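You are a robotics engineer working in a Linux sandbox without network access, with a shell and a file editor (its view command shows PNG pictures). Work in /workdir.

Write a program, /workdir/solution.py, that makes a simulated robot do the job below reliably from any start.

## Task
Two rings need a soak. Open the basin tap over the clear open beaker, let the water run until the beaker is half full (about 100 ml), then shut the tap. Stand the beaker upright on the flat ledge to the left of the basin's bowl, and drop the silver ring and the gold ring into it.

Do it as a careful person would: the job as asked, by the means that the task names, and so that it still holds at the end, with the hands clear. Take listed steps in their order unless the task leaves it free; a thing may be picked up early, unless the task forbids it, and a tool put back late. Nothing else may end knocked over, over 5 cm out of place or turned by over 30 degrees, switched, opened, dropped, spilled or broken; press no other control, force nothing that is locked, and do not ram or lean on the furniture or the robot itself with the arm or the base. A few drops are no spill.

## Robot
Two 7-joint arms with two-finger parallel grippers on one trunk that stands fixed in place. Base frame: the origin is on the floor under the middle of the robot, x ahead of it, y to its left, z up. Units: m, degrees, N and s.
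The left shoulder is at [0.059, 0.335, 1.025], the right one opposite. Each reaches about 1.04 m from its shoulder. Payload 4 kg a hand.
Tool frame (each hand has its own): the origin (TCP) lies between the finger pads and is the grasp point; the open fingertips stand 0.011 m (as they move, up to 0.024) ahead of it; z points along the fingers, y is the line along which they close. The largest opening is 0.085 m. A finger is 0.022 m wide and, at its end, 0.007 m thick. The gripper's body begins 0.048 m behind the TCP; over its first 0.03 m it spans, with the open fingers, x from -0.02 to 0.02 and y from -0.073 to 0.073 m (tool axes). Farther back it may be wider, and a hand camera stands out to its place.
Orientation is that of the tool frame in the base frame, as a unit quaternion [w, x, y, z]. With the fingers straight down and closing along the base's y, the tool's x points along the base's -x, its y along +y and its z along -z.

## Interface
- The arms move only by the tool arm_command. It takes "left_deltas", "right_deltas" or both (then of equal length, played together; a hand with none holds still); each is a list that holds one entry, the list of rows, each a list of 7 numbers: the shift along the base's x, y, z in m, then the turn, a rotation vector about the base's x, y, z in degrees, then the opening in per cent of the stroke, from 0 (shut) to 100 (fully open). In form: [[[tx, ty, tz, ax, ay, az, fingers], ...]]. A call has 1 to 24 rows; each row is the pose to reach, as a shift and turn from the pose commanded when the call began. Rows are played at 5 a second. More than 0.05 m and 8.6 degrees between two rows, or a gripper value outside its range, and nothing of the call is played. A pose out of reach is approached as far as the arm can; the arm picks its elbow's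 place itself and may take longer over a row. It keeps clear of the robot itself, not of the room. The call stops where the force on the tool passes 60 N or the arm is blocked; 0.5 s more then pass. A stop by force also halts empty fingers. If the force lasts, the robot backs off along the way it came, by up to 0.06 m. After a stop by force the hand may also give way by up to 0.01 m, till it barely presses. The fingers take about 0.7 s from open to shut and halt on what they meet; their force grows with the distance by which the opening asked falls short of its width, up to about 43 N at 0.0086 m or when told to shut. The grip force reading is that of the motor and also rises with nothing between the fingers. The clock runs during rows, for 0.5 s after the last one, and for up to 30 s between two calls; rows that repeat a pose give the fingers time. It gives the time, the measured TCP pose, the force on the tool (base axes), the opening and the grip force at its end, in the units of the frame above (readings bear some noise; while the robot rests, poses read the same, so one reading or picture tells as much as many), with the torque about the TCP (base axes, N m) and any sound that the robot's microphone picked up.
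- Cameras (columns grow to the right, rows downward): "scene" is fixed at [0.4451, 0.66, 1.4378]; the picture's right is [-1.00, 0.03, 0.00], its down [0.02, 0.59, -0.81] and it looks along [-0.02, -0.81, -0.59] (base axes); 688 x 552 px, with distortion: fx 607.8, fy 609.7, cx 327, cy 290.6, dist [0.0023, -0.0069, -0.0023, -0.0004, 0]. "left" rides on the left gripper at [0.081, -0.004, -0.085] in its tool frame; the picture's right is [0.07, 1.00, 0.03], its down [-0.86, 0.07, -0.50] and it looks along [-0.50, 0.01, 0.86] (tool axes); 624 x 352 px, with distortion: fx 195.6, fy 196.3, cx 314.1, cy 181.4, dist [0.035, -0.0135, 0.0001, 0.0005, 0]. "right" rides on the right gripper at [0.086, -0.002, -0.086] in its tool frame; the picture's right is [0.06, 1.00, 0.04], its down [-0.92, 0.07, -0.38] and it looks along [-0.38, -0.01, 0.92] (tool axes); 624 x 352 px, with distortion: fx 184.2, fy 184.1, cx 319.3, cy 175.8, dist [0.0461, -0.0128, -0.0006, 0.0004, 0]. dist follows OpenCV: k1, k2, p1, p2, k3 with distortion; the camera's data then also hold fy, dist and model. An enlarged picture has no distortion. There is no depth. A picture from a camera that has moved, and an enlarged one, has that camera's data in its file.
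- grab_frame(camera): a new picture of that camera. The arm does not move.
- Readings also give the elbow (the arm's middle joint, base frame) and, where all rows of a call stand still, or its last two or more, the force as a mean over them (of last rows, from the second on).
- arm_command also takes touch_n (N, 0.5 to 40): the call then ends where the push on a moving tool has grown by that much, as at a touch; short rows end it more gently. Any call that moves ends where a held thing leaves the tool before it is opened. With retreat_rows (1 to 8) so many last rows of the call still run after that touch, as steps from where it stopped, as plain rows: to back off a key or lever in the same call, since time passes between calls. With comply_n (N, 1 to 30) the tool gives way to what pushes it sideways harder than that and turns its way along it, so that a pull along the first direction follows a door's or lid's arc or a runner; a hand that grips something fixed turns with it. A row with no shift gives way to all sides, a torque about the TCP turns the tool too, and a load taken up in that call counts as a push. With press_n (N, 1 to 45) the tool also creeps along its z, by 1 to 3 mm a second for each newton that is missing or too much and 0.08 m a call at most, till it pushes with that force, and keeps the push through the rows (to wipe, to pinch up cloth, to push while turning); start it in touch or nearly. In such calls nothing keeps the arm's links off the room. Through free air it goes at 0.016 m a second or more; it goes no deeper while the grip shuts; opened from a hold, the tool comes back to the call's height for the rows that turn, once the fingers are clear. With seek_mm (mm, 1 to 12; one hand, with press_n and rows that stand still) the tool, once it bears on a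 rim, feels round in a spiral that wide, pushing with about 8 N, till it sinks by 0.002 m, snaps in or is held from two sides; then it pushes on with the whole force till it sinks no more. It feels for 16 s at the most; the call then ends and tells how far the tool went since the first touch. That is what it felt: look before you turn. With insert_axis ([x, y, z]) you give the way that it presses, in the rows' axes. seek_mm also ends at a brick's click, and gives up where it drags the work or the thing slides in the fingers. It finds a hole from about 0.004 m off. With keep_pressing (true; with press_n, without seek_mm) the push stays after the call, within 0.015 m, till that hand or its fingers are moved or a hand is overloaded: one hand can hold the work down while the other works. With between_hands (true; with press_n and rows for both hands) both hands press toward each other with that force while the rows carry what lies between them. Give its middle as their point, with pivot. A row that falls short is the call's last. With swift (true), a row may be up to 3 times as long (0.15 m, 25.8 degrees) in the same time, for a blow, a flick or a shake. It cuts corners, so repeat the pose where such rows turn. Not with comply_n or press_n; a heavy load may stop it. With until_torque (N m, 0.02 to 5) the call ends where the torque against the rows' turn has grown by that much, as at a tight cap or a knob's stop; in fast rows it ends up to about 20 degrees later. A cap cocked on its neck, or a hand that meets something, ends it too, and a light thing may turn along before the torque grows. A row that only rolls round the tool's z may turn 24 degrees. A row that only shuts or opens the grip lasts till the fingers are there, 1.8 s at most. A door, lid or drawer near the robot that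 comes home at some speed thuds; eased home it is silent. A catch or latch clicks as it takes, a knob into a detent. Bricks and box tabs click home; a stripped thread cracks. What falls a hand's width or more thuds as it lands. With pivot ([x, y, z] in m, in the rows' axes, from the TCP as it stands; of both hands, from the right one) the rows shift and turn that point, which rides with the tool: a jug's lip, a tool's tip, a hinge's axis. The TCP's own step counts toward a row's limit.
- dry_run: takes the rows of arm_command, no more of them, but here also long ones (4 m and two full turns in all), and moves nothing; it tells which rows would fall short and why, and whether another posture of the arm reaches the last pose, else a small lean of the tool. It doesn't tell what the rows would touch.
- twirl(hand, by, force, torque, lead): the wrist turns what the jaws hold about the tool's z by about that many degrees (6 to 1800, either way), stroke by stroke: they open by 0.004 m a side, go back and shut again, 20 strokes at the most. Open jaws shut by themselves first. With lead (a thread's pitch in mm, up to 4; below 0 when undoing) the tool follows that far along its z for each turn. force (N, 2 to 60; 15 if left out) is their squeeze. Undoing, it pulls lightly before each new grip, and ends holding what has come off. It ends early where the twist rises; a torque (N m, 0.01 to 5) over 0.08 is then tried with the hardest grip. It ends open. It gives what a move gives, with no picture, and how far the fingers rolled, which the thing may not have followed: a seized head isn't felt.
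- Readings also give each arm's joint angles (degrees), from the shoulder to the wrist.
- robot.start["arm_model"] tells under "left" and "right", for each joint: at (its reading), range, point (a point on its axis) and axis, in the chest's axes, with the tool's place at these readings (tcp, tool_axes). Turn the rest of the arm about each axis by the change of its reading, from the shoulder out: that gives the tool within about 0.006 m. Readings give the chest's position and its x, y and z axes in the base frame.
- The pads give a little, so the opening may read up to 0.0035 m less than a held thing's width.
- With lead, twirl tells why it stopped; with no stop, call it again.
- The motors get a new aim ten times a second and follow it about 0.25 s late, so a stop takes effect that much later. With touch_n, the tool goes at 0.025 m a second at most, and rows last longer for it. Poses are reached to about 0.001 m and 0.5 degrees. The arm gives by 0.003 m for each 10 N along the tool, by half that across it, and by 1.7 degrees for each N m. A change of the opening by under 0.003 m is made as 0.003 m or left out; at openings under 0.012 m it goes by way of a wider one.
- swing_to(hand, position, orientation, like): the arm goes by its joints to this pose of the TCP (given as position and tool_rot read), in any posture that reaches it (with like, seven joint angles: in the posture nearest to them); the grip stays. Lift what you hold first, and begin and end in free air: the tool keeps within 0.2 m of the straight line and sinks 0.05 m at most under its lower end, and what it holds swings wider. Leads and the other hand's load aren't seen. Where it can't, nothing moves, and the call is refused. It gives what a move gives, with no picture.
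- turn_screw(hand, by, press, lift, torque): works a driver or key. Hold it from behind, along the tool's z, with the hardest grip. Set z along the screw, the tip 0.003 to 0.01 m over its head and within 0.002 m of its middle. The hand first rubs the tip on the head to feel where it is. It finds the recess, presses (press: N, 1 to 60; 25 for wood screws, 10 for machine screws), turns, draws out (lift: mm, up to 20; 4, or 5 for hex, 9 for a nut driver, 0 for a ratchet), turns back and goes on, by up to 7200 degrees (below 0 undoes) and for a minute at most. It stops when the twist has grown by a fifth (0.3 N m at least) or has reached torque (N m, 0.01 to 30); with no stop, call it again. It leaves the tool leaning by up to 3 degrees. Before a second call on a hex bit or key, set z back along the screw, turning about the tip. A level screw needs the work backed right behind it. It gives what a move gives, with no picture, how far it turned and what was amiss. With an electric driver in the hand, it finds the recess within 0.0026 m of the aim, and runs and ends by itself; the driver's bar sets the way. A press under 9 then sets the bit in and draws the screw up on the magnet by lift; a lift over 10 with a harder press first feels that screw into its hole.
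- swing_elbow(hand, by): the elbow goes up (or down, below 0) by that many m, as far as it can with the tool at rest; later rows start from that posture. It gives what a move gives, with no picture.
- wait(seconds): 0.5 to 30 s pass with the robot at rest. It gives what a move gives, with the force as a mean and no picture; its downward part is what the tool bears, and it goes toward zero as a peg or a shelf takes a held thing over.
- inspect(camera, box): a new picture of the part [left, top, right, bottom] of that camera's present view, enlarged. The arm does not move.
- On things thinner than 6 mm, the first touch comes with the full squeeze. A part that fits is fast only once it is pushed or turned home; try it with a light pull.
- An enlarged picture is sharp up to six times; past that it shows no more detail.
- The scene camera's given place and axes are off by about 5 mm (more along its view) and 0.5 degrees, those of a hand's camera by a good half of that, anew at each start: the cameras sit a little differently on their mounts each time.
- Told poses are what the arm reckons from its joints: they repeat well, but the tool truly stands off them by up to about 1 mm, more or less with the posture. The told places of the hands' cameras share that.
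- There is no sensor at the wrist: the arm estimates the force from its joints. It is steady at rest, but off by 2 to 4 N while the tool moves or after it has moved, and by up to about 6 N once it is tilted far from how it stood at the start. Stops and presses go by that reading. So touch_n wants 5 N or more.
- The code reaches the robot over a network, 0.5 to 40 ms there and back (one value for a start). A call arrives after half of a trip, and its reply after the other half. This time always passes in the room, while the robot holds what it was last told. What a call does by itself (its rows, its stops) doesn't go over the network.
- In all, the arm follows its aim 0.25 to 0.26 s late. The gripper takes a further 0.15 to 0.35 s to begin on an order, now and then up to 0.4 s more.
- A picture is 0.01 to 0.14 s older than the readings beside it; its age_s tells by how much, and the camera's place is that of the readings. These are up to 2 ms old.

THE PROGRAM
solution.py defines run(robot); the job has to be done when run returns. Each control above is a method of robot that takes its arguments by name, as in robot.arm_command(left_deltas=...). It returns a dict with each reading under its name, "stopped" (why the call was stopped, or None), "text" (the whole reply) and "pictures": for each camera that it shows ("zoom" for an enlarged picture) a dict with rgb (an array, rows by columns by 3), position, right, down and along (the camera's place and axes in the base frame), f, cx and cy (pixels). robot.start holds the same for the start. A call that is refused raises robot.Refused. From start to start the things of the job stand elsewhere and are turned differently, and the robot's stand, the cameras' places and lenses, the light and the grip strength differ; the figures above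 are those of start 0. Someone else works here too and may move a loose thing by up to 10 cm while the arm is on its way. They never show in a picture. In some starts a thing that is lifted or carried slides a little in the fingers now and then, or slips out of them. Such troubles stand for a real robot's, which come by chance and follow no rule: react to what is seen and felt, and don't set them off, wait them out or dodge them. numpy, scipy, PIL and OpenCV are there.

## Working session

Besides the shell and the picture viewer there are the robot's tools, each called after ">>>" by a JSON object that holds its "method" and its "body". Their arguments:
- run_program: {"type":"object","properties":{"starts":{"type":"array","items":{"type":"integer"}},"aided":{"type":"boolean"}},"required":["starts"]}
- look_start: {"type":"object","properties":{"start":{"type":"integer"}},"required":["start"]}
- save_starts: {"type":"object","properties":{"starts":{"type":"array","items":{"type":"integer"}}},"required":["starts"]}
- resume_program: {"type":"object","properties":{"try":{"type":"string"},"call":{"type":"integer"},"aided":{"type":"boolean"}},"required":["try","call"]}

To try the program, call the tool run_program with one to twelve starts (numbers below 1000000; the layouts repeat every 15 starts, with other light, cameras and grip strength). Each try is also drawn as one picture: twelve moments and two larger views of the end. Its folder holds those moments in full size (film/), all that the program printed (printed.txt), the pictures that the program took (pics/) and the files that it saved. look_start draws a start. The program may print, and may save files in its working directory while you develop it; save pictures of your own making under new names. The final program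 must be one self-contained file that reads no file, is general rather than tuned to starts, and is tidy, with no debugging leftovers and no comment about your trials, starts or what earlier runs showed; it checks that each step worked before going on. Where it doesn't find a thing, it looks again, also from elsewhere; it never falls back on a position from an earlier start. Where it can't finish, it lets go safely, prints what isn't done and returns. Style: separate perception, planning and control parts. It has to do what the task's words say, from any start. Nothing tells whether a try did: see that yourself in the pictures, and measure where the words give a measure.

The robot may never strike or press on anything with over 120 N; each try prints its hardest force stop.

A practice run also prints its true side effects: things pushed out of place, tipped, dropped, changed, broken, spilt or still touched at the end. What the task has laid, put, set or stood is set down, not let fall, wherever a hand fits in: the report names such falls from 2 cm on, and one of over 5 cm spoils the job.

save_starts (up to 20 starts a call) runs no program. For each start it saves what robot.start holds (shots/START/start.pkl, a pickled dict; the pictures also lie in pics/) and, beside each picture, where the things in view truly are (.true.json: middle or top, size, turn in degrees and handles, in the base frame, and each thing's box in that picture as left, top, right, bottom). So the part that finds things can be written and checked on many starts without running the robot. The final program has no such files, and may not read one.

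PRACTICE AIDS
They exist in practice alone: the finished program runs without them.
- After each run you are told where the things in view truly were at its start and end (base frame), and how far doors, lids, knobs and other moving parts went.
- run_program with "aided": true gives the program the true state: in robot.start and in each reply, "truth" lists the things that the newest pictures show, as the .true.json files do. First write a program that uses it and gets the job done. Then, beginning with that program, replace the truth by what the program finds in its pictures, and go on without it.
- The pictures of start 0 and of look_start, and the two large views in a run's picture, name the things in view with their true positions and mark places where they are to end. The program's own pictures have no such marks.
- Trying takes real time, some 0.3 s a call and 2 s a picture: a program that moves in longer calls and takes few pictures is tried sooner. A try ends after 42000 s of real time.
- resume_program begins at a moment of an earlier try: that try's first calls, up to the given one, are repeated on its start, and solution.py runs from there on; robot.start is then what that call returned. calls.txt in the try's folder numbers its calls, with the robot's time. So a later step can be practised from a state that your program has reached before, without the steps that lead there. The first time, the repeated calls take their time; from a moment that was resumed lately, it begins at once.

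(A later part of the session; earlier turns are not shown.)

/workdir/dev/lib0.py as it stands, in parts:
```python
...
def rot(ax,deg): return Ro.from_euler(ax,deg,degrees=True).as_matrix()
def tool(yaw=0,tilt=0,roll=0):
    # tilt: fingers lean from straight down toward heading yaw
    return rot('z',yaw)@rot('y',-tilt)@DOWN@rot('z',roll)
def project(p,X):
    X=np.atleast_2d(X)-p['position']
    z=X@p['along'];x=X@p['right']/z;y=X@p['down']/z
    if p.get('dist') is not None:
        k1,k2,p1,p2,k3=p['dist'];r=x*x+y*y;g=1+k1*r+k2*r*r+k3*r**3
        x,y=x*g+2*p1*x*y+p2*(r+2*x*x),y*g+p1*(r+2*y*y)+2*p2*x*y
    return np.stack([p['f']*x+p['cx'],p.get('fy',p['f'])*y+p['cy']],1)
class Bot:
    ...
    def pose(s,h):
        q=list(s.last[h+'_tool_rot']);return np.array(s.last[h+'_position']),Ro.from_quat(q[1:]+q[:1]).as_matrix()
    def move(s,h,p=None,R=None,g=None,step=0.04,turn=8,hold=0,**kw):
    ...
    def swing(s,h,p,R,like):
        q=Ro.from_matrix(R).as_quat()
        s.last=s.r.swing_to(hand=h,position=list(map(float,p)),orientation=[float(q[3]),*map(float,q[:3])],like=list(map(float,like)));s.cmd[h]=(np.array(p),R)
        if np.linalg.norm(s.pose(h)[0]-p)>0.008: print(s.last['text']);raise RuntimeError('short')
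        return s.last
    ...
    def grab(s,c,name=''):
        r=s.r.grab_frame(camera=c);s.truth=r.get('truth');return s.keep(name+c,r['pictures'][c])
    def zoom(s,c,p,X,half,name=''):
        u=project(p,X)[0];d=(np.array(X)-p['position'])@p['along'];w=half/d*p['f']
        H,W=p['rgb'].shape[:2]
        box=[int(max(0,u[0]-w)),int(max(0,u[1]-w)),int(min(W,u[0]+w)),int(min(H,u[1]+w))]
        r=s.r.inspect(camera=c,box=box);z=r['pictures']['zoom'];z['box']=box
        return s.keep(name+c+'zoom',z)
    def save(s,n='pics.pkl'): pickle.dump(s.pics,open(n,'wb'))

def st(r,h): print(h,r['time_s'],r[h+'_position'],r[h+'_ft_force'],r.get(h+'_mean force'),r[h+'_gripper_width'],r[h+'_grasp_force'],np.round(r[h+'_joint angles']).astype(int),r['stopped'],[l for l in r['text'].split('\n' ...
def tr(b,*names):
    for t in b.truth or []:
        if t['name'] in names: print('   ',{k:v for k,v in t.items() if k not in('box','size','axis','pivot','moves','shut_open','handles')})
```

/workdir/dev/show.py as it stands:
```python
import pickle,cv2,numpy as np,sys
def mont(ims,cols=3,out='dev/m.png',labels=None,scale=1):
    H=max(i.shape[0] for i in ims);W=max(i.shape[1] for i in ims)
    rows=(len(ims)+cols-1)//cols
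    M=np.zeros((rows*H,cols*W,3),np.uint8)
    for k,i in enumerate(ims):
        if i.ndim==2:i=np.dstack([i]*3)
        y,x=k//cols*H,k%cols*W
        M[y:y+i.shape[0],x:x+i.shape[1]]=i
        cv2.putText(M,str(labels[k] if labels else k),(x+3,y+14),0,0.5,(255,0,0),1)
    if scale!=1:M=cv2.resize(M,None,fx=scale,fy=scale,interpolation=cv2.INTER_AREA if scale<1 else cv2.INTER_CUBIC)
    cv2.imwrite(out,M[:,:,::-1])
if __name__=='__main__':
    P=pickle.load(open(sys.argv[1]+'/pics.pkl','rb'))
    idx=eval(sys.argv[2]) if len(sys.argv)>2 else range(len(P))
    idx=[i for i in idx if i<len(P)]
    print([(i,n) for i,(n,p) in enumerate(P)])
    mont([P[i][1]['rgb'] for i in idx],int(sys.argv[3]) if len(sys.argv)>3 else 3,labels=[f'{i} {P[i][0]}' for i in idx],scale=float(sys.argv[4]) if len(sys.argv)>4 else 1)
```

View /workdir/dev/m.png

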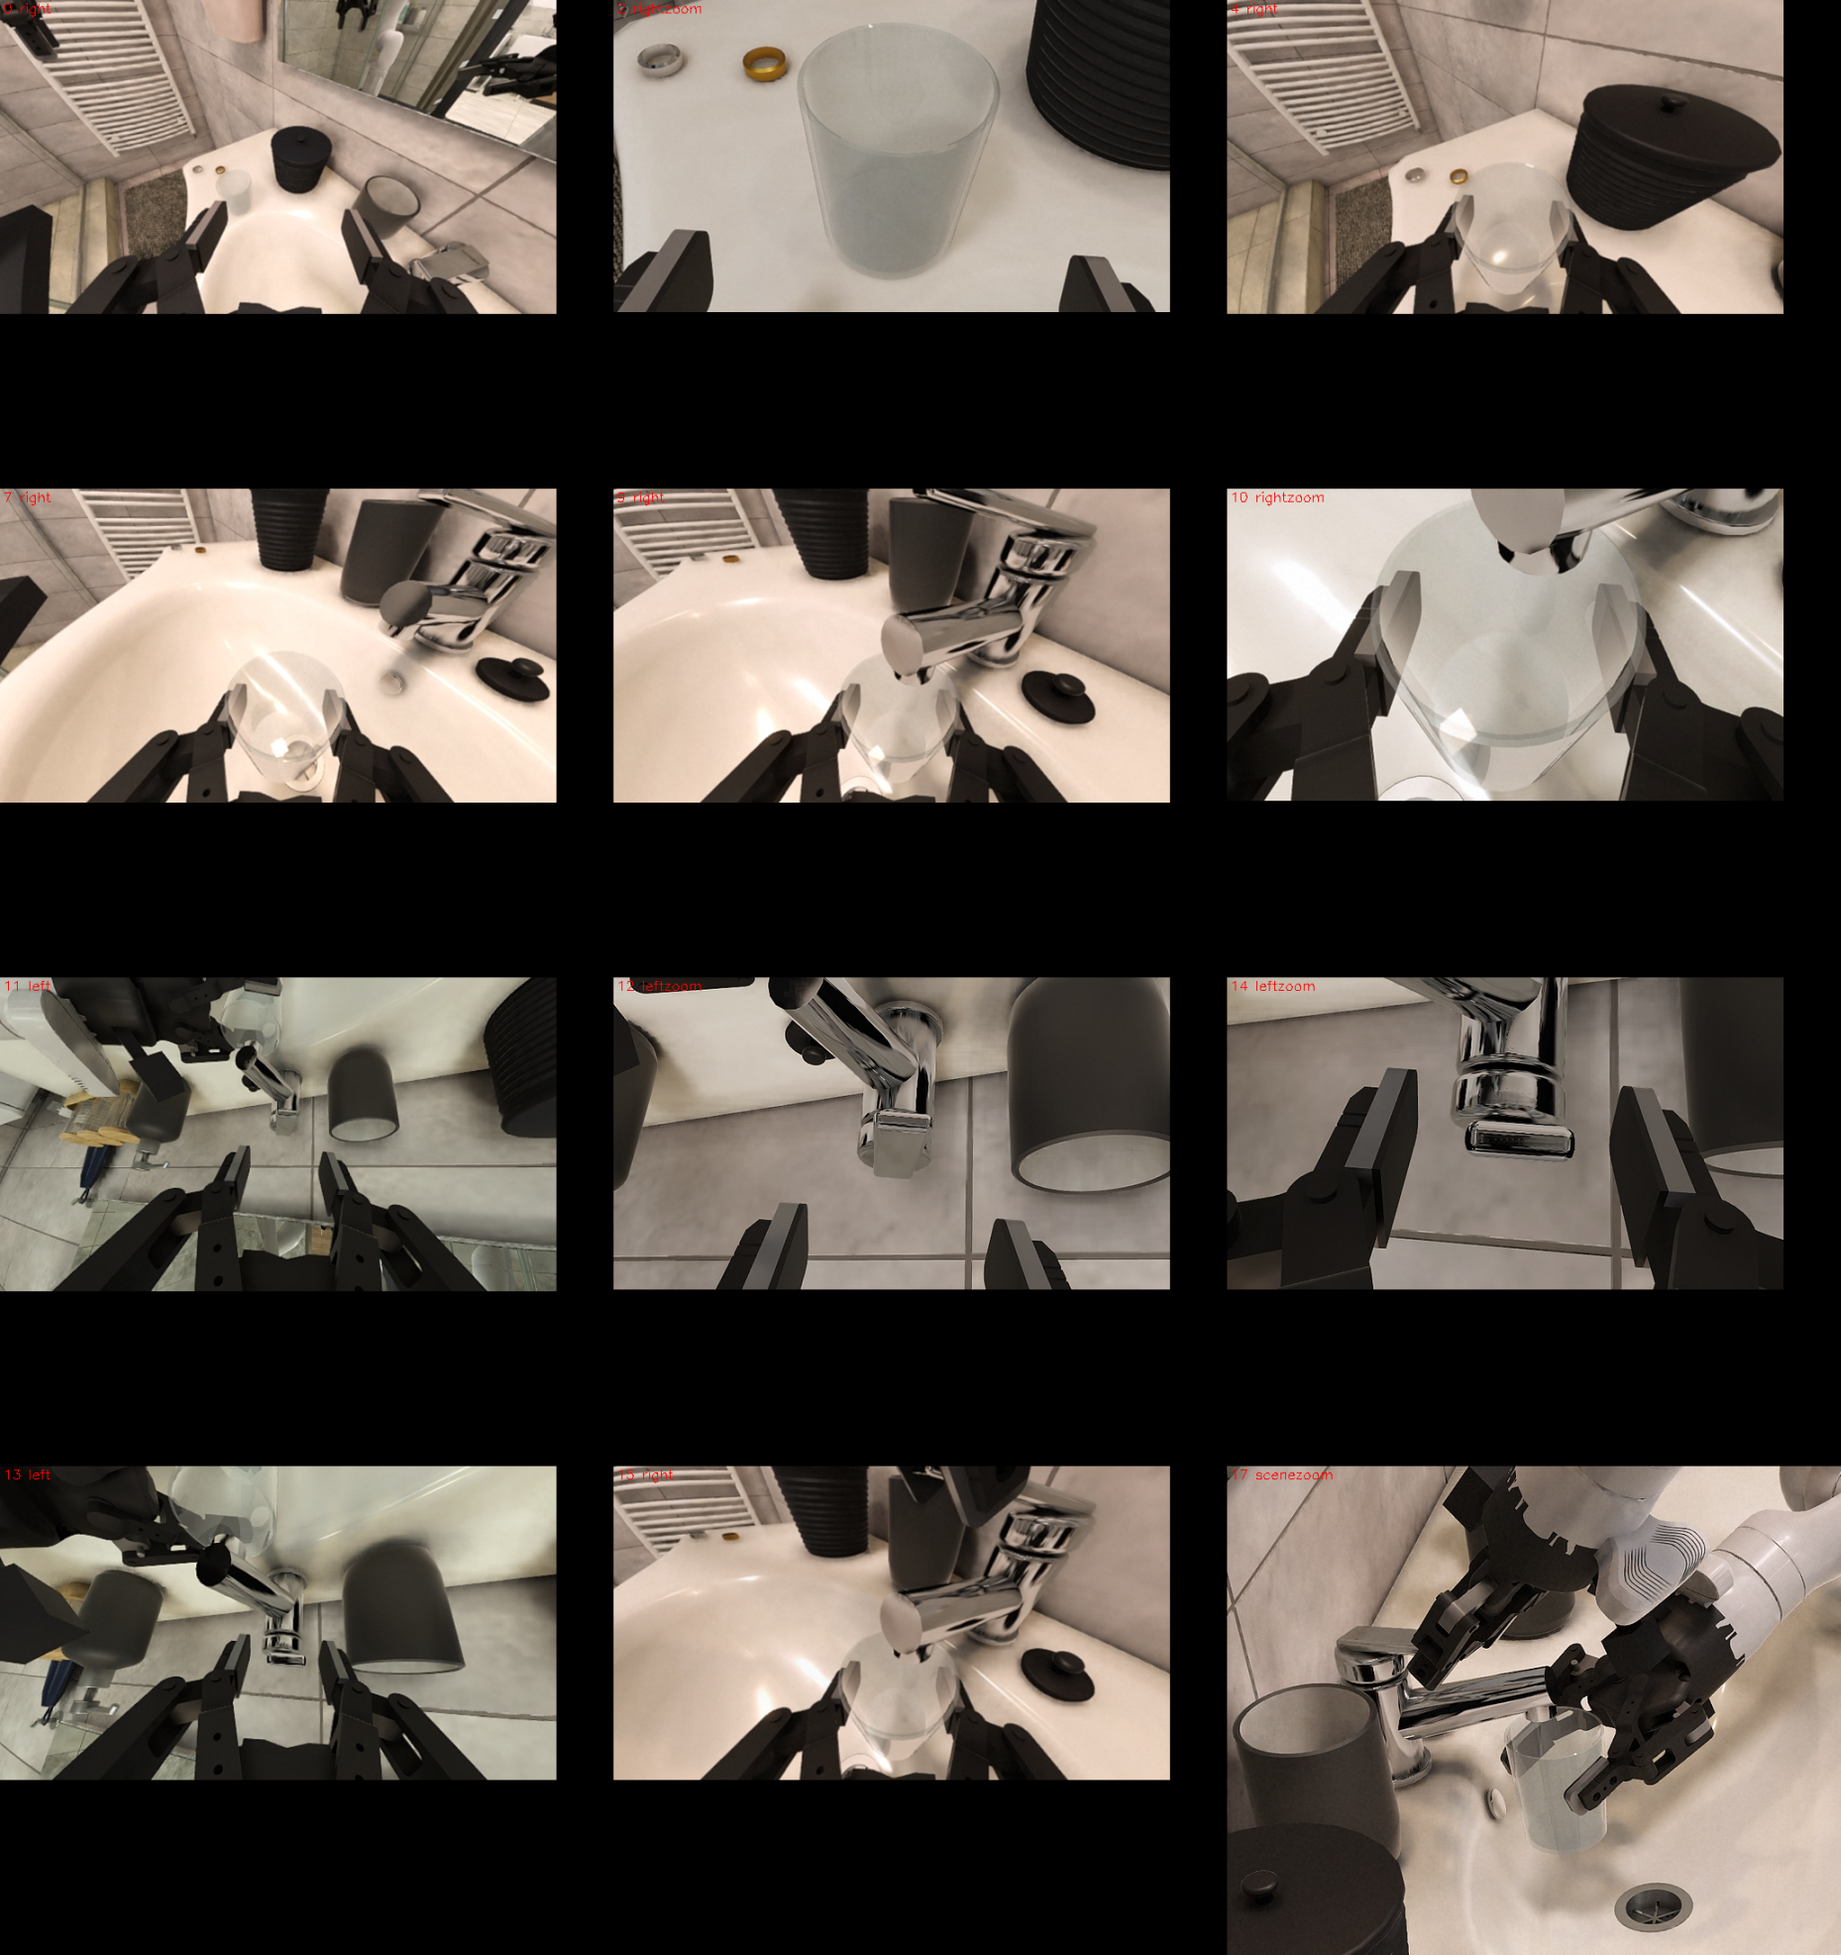

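```bash
cd /workdir && cat dev/lib0.py > solution.py; cat >> solution.py <<'E'
def run(robot):
    b=Bot(robot);b.grip['right']=0.056/0.085*100
    O=np.array([0.715,-0.265,0.827]);RB=rot('z',-3.5)
    W=lambda *x:O+RB@np.array(x)
    def ang():
        return [t['now'] for t in b.truth if t['name'].startswith('basin tap')]
    def weigh(n):
        r=robot.wait(seconds=n);print('  w',r['time_s'],r['right_mean force'],r['right_ft_torque'],r['left_mean force'],[l for l in r['text'].split('\n') if not l.startswith(('left','right','chest','time'))]);return -r['right_mean force'][2]
    try:
        p0,R0=b.cmd['left']
        st(b.move('left',p0+R0[:,2]*0.004),'left')
        p0,R0=b.cmd['left']
        weigh(1)
        st(b.move('left',g=0,hold=3),'left')
        p=b.grab('right');print(ang());b.zoom('right',p,W(-0.113,0.0,-0.005),0.05)
        w0=np.mean([weigh(1) for i in range(6)])
        piv=np.array([0.726,-0.271,0.925]);ax=np.array([0.462,0.887,0])
        for a in [1,2,3,4,5,6,7,8,9,10,12,14]:
            M=Ro.from_rotvec(ax*np.radians(a)).as_matrix()
            st(b.move('left',piv+M@(p0-piv),M@R0),'left')
            w=weigh(1)-w0
            p=b.grab('right');print(a,ang(),w);b.zoom('right',p,W(-0.113,0.0,-0.005),0.05)
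            if w>0.15:break
        for i in range(20):
            w=weigh(1)-w0
            if i%2==0:b.zoom('right',p,W(-0.113,0.0,-0.005),0.05)
            if w>0.9:break
        b.grab('left');tr(b,'refill beaker')
        for a in [0,-1,-2,-3]:
            M=Ro.from_rotvec(ax*np.radians(a)).as_matrix()
            st(b.move('left',piv+M@(p0-piv),M@R0,hold=2),'left')
            p=b.grab('right');print(a,ang(),weigh(1)-w0)
        b.zoom('right',p,W(-0.113,0.0,-0.005),0.05)
        p=b.grab('scene');b.zoom('scene',p,W(-0.11,0,0.0),0.07)
    finally: b.save()
E
```

```text
(no output)
```

>>> {"method": "resume_program", "body": {"try": "004_start0", "call": 29, "aided": true}}

```text
start 0: the program ran to its end; ended at 74 s after 54 calls; force stops 0; side effects: basin tap lever is still touched; refill beaker is still touched; picture: runs/005_start0/film.png
truly, at the start (base frame, m): refill beaker middle [0.551, 0.053, 0.867], turned 6.0 degrees; basin left ledge top [0.569, 0.147, 0.827], turned -94.0 degrees; silver ring middle [0.521, 0.214, 0.831], turned -87.0 degrees; gold ring middle [0.565, 0.174, 0.831], turned -87.0 degrees; basin tap middle [0.685, -0.249, 0.932], turned to -0.0 degrees (shut 0.0, open 28.0); black tub lid middle [0.706, 0.027, 0.943], turned -94.0 degrees; basin tap heat control middle [0.715, -0.265, 0.913], turned to -24.0 degrees (shut -45.0, open 45.0); tooth mug middle [0.73, -0.159, 0.88], turned -111.0 degrees; hanging caddy middle [0.77, 0.389, 1.21], turned -94.0 degrees; ribbed black tub middle [0.706, 0.027, 0.881], turned -94.0 degrees; soap dispenser pump middle [0.649, -0.463, 0.989], slid to -0.0 (shut 0.0, open 0.013)
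truly, at the end (base frame, m): refill beaker middle [0.603, -0.258, 0.817], turned 6.0 degrees; basin left ledge top [0.569, 0.147, 0.827], turned -94.0 degrees; silver ring middle [0.521, 0.214, 0.831], turned -87.0 degrees; gold ring middle [0.565, 0.174, 0.831], turned -87.0 degrees; basin tap middle [0.685, -0.249, 0.932], turned to -0.0 degrees (shut 0.0, open 28.0); basin tap heat control middle [0.715, -0.265, 0.913], turned to -24.2 degrees (shut -45.0, open 45.0); basin plug middle [0.698, -0.322, 0.838], turned -51.0 degrees; tooth mug middle [0.73, -0.159, 0.88], turned -111.0 degrees; soap dispenser middle [0.648, -0.475, 0.898], turned 175.0 degrees; soap dispenser pump middle [0.649, -0.463, 0.989], slid to -0.0 (shut 0.0, open 0.013); black tub lid middle [0.706, 0.027, 0.943], turned -94.0 degrees; ribbed black tub middle [0.706, 0.027, 0.881], turned -94.0 degrees; cotton bud jar middle [0.654, -0.586, 0.876], turned -94.0 degrees; cotton bud jar lid middle [0.654, -0.586, 0.923], turned -94.0 degrees; bamboo tray middle [0.649, -0.664, 0.841], turned -94.0 degrees; hair tie jar middle [0.649, -0.664, 0.876], turned -94.0 degrees
truly, parts that move: basin tap turns from 0 (shut) to 28 (open) degrees: -0 at the start, -0 to 3.6 on the way, -0 at the end; basin tap heat control turns from -45 (shut) to 45 (open) degrees: -24 at the start, -24.5 to -24 on the way, -24.2 at the end; soap dispenser pump slides from 0 (shut) to 13 (open) mm: -0 at the start, -0 to -0 on the way, -0 at the end
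[0.07, -0.21, 0.12] [-1.46, -1.18, 0.0] []
left 43.6 [0.6485, -0.2301, 0.9436] [-1.5, -1.6, 0.9] None 0.0241 42.4 [ 37  55 -29  56  54  44 130] None []
  w 45.1 [-1.43, -1.76, -0.86] [0.09, -0.23, 0.13] [-1.53, -1.44, 0.79] []
1 [0.8, -24.3] -0.008333333333333304
left 45.9 [0.6488, -0.2304, 0.9451] [-0.7, -2.1, 0.9] None 0.0241 42.6 [ 37  56 -30  54  53  47 132] None []
  w 47.5 [-1.42, -1.75, -0.89] [0.08, -0.22, 0.12] [-1.15, -1.85, 0.81] []
2 [1.8, -24.3] 0.021666666666666723
left 48.3 [0.6491, -0.2305, 0.946] [-0.1, -3.1, 0.5] None 0.0241 42.6 [ 37  56 -30  53  52  48 133] None []
  w 49.8 [-1.37, -1.74, -0.95] [0.07, -0.21, 0.13] [-0.16, -2.85, 0.54] []
3 [2.4, -24.4] 0.08166666666666667
left 50.6 [0.6492, -0.2308, 0.9474] [-0.3, -3.1, -0.9] None 0.0241 43.0 [ 37  57 -31  51  51  50 135] None []
  w 52.1 [-1.36, -1.74, -1.09] [0.08, -0.2, 0.13] [-0.17, -3.2, -1.21] []
4 [3.4, -24.4] 0.2216666666666668
  w 53.7 [-1.38, -1.75, -1.2] [0.07, -0.22, 0.12] [-0.28, -3.14, -1.32] []
  w 55.3 [-1.39, -1.75, -1.32] [0.07, -0.21, 0.13] [-0.33, -3.11, -1.32] []
  w 56.9 [-1.4, -1.72, -1.43] [0.08, -0.22, 0.11] [-0.32, -3.1, -1.26] []
  w 58.4 [-1.42, -1.71, -1.54] [0.08, -0.21, 0.12] [-0.31, -3.08, -1.19] []
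  w 59.9 [-1.42, -1.7, -1.64] [0.08, -0.22, 0.11] [-0.31, -3.07, -1.14] []
  w 61.5 [-1.43, -1.69, -1.76] [0.07, -0.21, 0.12] [-0.31, -3.06, -1.09] []
  w 63.0 [-1.4, -1.7, -1.85] [0.08, -0.22, 0.11] [-0.3, -3.05, -1.03] []
    {'name': 'refill beaker', 'centre': [0.603, -0.258, 0.817], 'yaw': 6.0, 'tilt': 0, 'foot_top_z': [0.777, 0.857]}
left 64.3 [0.6481, -0.2305, 0.9436] [-1.3, 0.8, 0.6] [-1.74, 0.99, 0.5] 0.0241 42.7 [ 38  54 -27  58  55  42 127] None []
  w 65.8 [-2.27, -1.12, -0.89] [-0.06, -0.24, -0.05] [-1.37, 0.7, 0.74] []
0 [1.3, -24.1] 0.021666666666666723
left 67.0 [0.6482, -0.2299, 0.9416] [-2.6, -0.4, 0.2] [-2.94, -0.12, -0.2] 0.0241 42.9 [ 38  54 -26  60  57  40 125] None []
  w 68.5 [-2.25, -1.26, -0.89] [-0.05, -0.22, -0.02] [-2.1, -0.52, 0.98] []
-1 [0.0, -24.5] 0.021666666666666723
left 69.7 [0.648, -0.23, 0.9413] [-0.6, 0.7, 5.2] [-0.59, 0.89, 5.09] 0.0241 43.0 [ 38  53 -25  61  58  39 124] None []
  w 71.2 [-2.3, -1.27, -0.89] [-0.06, -0.22, -0.03] [-0.51, 0.88, 5.06] []
-2 [-0.0, -24.3] 0.021666666666666723
left 72.4 [0.6476, -0.2303, 0.9408] [1.1, 1.0, 5.6] [0.94, 0.92, 5.56] 0.0241 42.9 [ 39  53 -23  63  60  37 120] None []
  w 73.9 [-2.31, -1.29, -0.87] [-0.05, -0.22, -0.02] [0.99, 1.01, 5.7] []
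-3 [-0.0, -24.2] 0.0016666666666667052
```

```bash
cd /workdir && head -14 runs/005_start0/printed.txt; python3 dev/show.py runs/005_start0 "[1,5,7,9,10,11,12,13,19]" 3 0.9
```

```text
left 30.1 [0.6483, -0.2301, 0.9422] [-0.9, -0.2, 0.1] None 0.0512 0.1 [ 38  54 -27  58  56  42 127] None []
  w 31.6 [-1.38, -1.75, -0.85] [0.07, -0.22, 0.13] [-0.85, -0.03, -0.18] []
left 33.6 [0.6482, -0.23, 0.9422] [-1.1, -0.8, 0.0] [-1.02, -0.46, -0.06] 0.0241 43.1 [ 37  54 -27  58  56  42 127] None []
[0.0, -24.3]
  w 35.2 [-1.4, -1.77, -0.87] [0.08, -0.21, 0.13] [-1.25, -0.93, -0.04] []
  w 36.7 [-1.41, -1.78, -0.89] [0.07, -0.23, 0.12] [-1.38, -1.08, -0.04] []
  w 38.2 [-1.43, -1.79, -0.88] [0.07, -0.22, 0.13] [-1.43, -1.14, -0.04] []
  w 39.8 [-1.44, -1.78, -0.86] [0.07, -0.22, 0.13] [-1.47, -1.17, -0.03] []
  w 41.3 [-1.44, -1.79, -0.87] [0.07, -0.22, 0.12] [-1.46, -1.16, -0.03] []
  w 42.9 [-1.44, -1.79, -0.84] [0.07, -0.21, 0.12] [-1.46, -1.18, 0.0] []
left 43.6 [0.6485, -0.2301, 0.9436] [-1.5, -1.6, 0.9] None 0.0241 42.4 [ 37  55 -29  56  54  44 130] None []
  w 45.1 [-1.43, -1.76, -0.86] [0.09, -0.23, 0.13] [-1.53, -1.44, 0.79] []
1 [0.8, -24.3] -0.008333333333333304
left 45.9 [0.6488, -0.2304, 0.9451] [-0.7, -2.1, 0.9] None 0.0241 42.6 [ 37  56 -30  54  53  47 132] None []
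[(0, 'right'), (1, 'rightzoom'), (2, 'right'), (3, 'rightzoom'), (4, 'right'), (5, 'rightzoom'), (6, 'right'), (7, 'rightzoom'), (8, 'right'), (9, 'rightzoom'), (10, 'rightzoom'), (11, 'rightzoom'), (12, 'rightzoom'), (13, 'rightzoom'), (14, 'left'), (15, 'right'), (16, 'right'), (17, 'right'), (18, 'right'), (19, 'rightzoom'), (20, 'scene'), (21, 'scenezoom')]
```

View /workdir/dev/m.png

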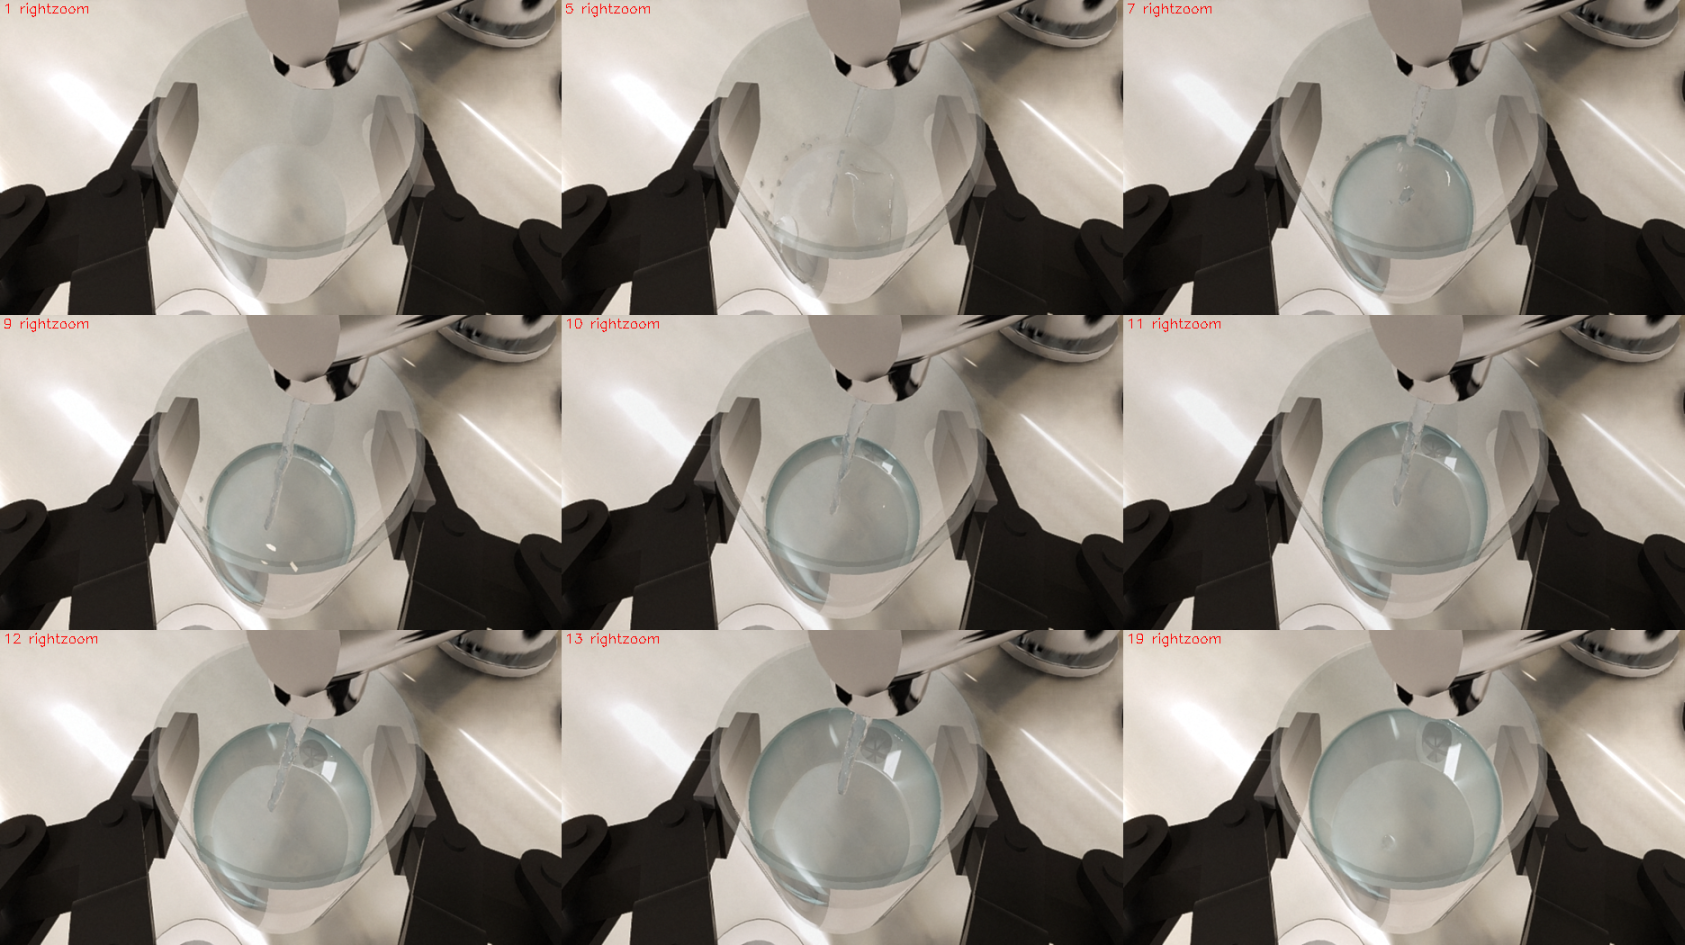

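```bash
cd /workdir && cat > dev/rect.py <<'E'
import sys;sys.path.insert(0,'dev')
from lib0 import *
from show import mont
P=pickle.load(open('runs/002_start0/pics.pkl','rb'));d=pickle.load(open('shots/0/start.pkl','rb'))
O=np.array([0.715,-0.265,0.827]);R=rot('z',-3.5)
ims=[]
for p in [d['pictures']['right'],P[13][1]]:
    ys=np.arange(0.6,-0.6,-0.001);xs=np.arange(0.1,-0.45,-0.001)
    Y,X=np.meshgrid(ys,xs);W=np.stack([X,Y,0*X],-1).reshape(-1,3)@R.T+O
    u=project(p,W).reshape(*X.shape,2).astype(np.float32)
    im=cv2.remap(p['rgb'],u[...,0],u[...,1],cv2.INTER_CUBIC)
    for i in range(0,1200,50):
        for j in range(0,550,50): cv2.circle(im,(i,j),1,(255,0,0),-1)
    ims.append(im)
mont(ims,1)
E
python3 dev/rect.py
```

```text
(no output)
```

View /workdir/dev/m.png

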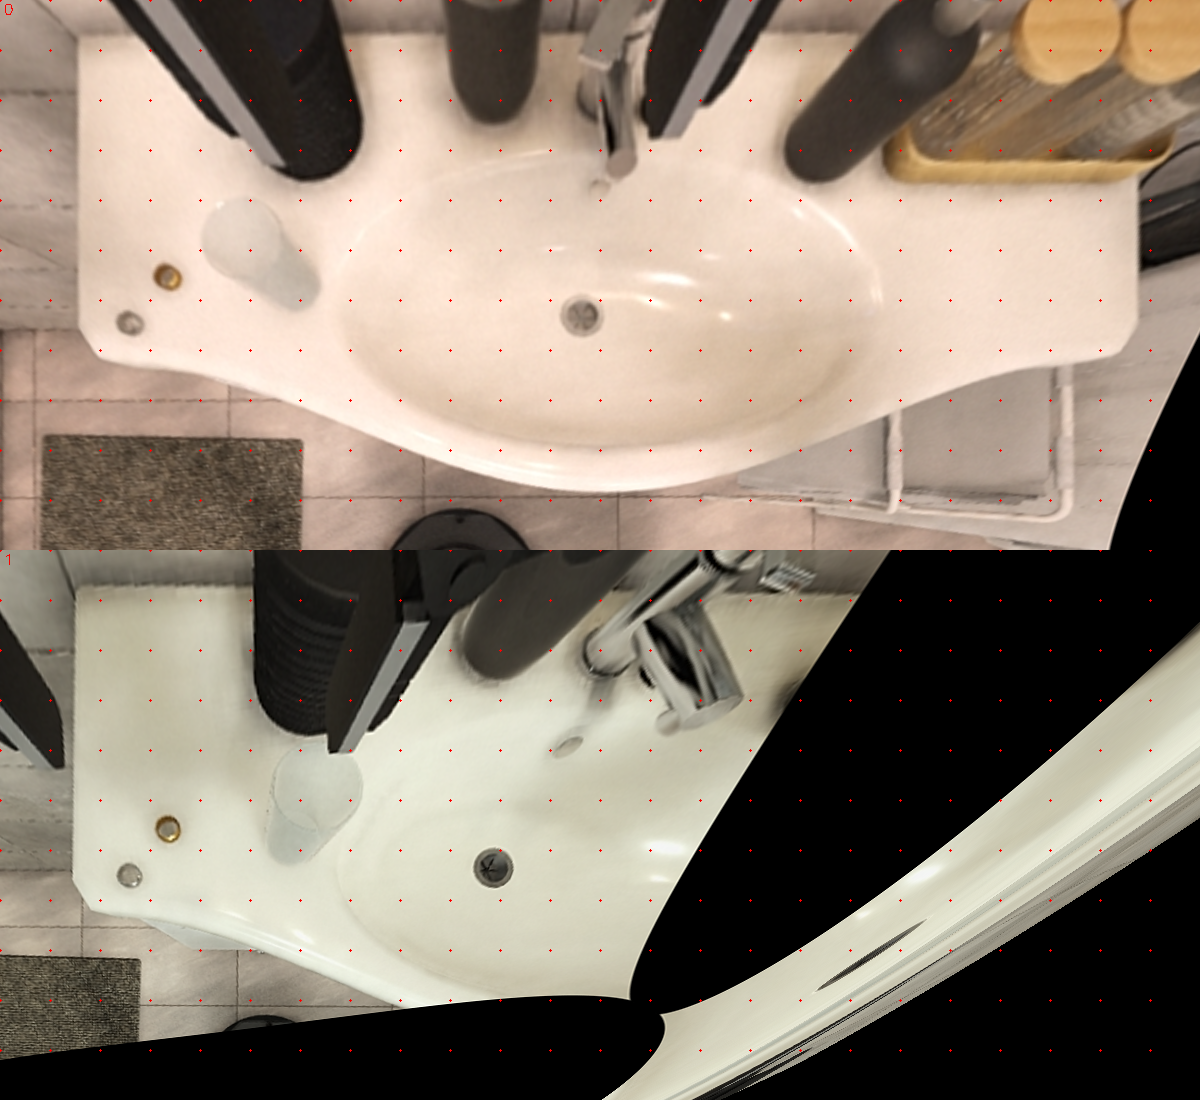

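```bash
cd /workdir && cat dev/lib0.py > solution.py; cat >> solution.py <<'E'
def run(robot):
    b=Bot(robot)
    T={t['name']:t for t in robot.start['truth']};L=T['basin left ledge'];yaw=L['yaw']+90
    RB=rot('z',yaw);O=np.array(L['top'])+RB@[0.172,-0.401,0]
    W=lambda *x:O+RB@np.array(x)
    def shot(h,name,*zooms):
        p=b.grab(h,name);p['tool']=b.pose(h);p['truth']=b.truth;p['width']=b.last[h+'_gripper_width']
        for X,half in zooms:
            z=b.zoom(h,p,X,half,name);z['tool']=b.pose(h);z['width']=p['width']
    try:
        st(b.swing('left',W(-0.22,0.38,0.24),tool(yaw,25,180),[10,20,0,80,0,55,-10]),'left')
        st(b.move('left',W(-0.20,0.38,0.20)),'left')
        shot('left','A',(W(-0.14,0.40,0),0.14),(b.pose('left')[0],0.035))
        st(b.swing('right',W(-0.24,0.02,0.26),tool(yaw+50,60,180),[-10,20,-8,125,55,-45,-20]),'right')
        st(b.move('right',W(-0.24,0.12,0.11),tool(yaw+60,65,180)),'right')
        shot('right','B',(W(-0.15,0.36,0.03),0.11),(b.pose('right')[0],0.035))
        st(b.move('right',W(-0.16,0.0,0.14),tool(yaw+25,62,180)),'right')
        shot('right','E',(W(-0.05,0.0,0.06),0.085))
        st(b.move('right',W(-0.15,-0.11,0.09),tool(yaw+50,70,180)),'right')
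        shot('right','D',(W(-0.05,0.0,0.06),0.085))
        RL=tool(yaw-24,40,180);lev=W(-0.07*np.cos(np.radians(24)),0.07*np.sin(np.radians(24)),0.109)
        st(b.move('left',lev-RL[:,2]*0.10,RL),'left')
        shot('left','C',(W(-0.05,0.0,0.06),0.085))
    finally: b.save()
E
```

```text
(no output)
```

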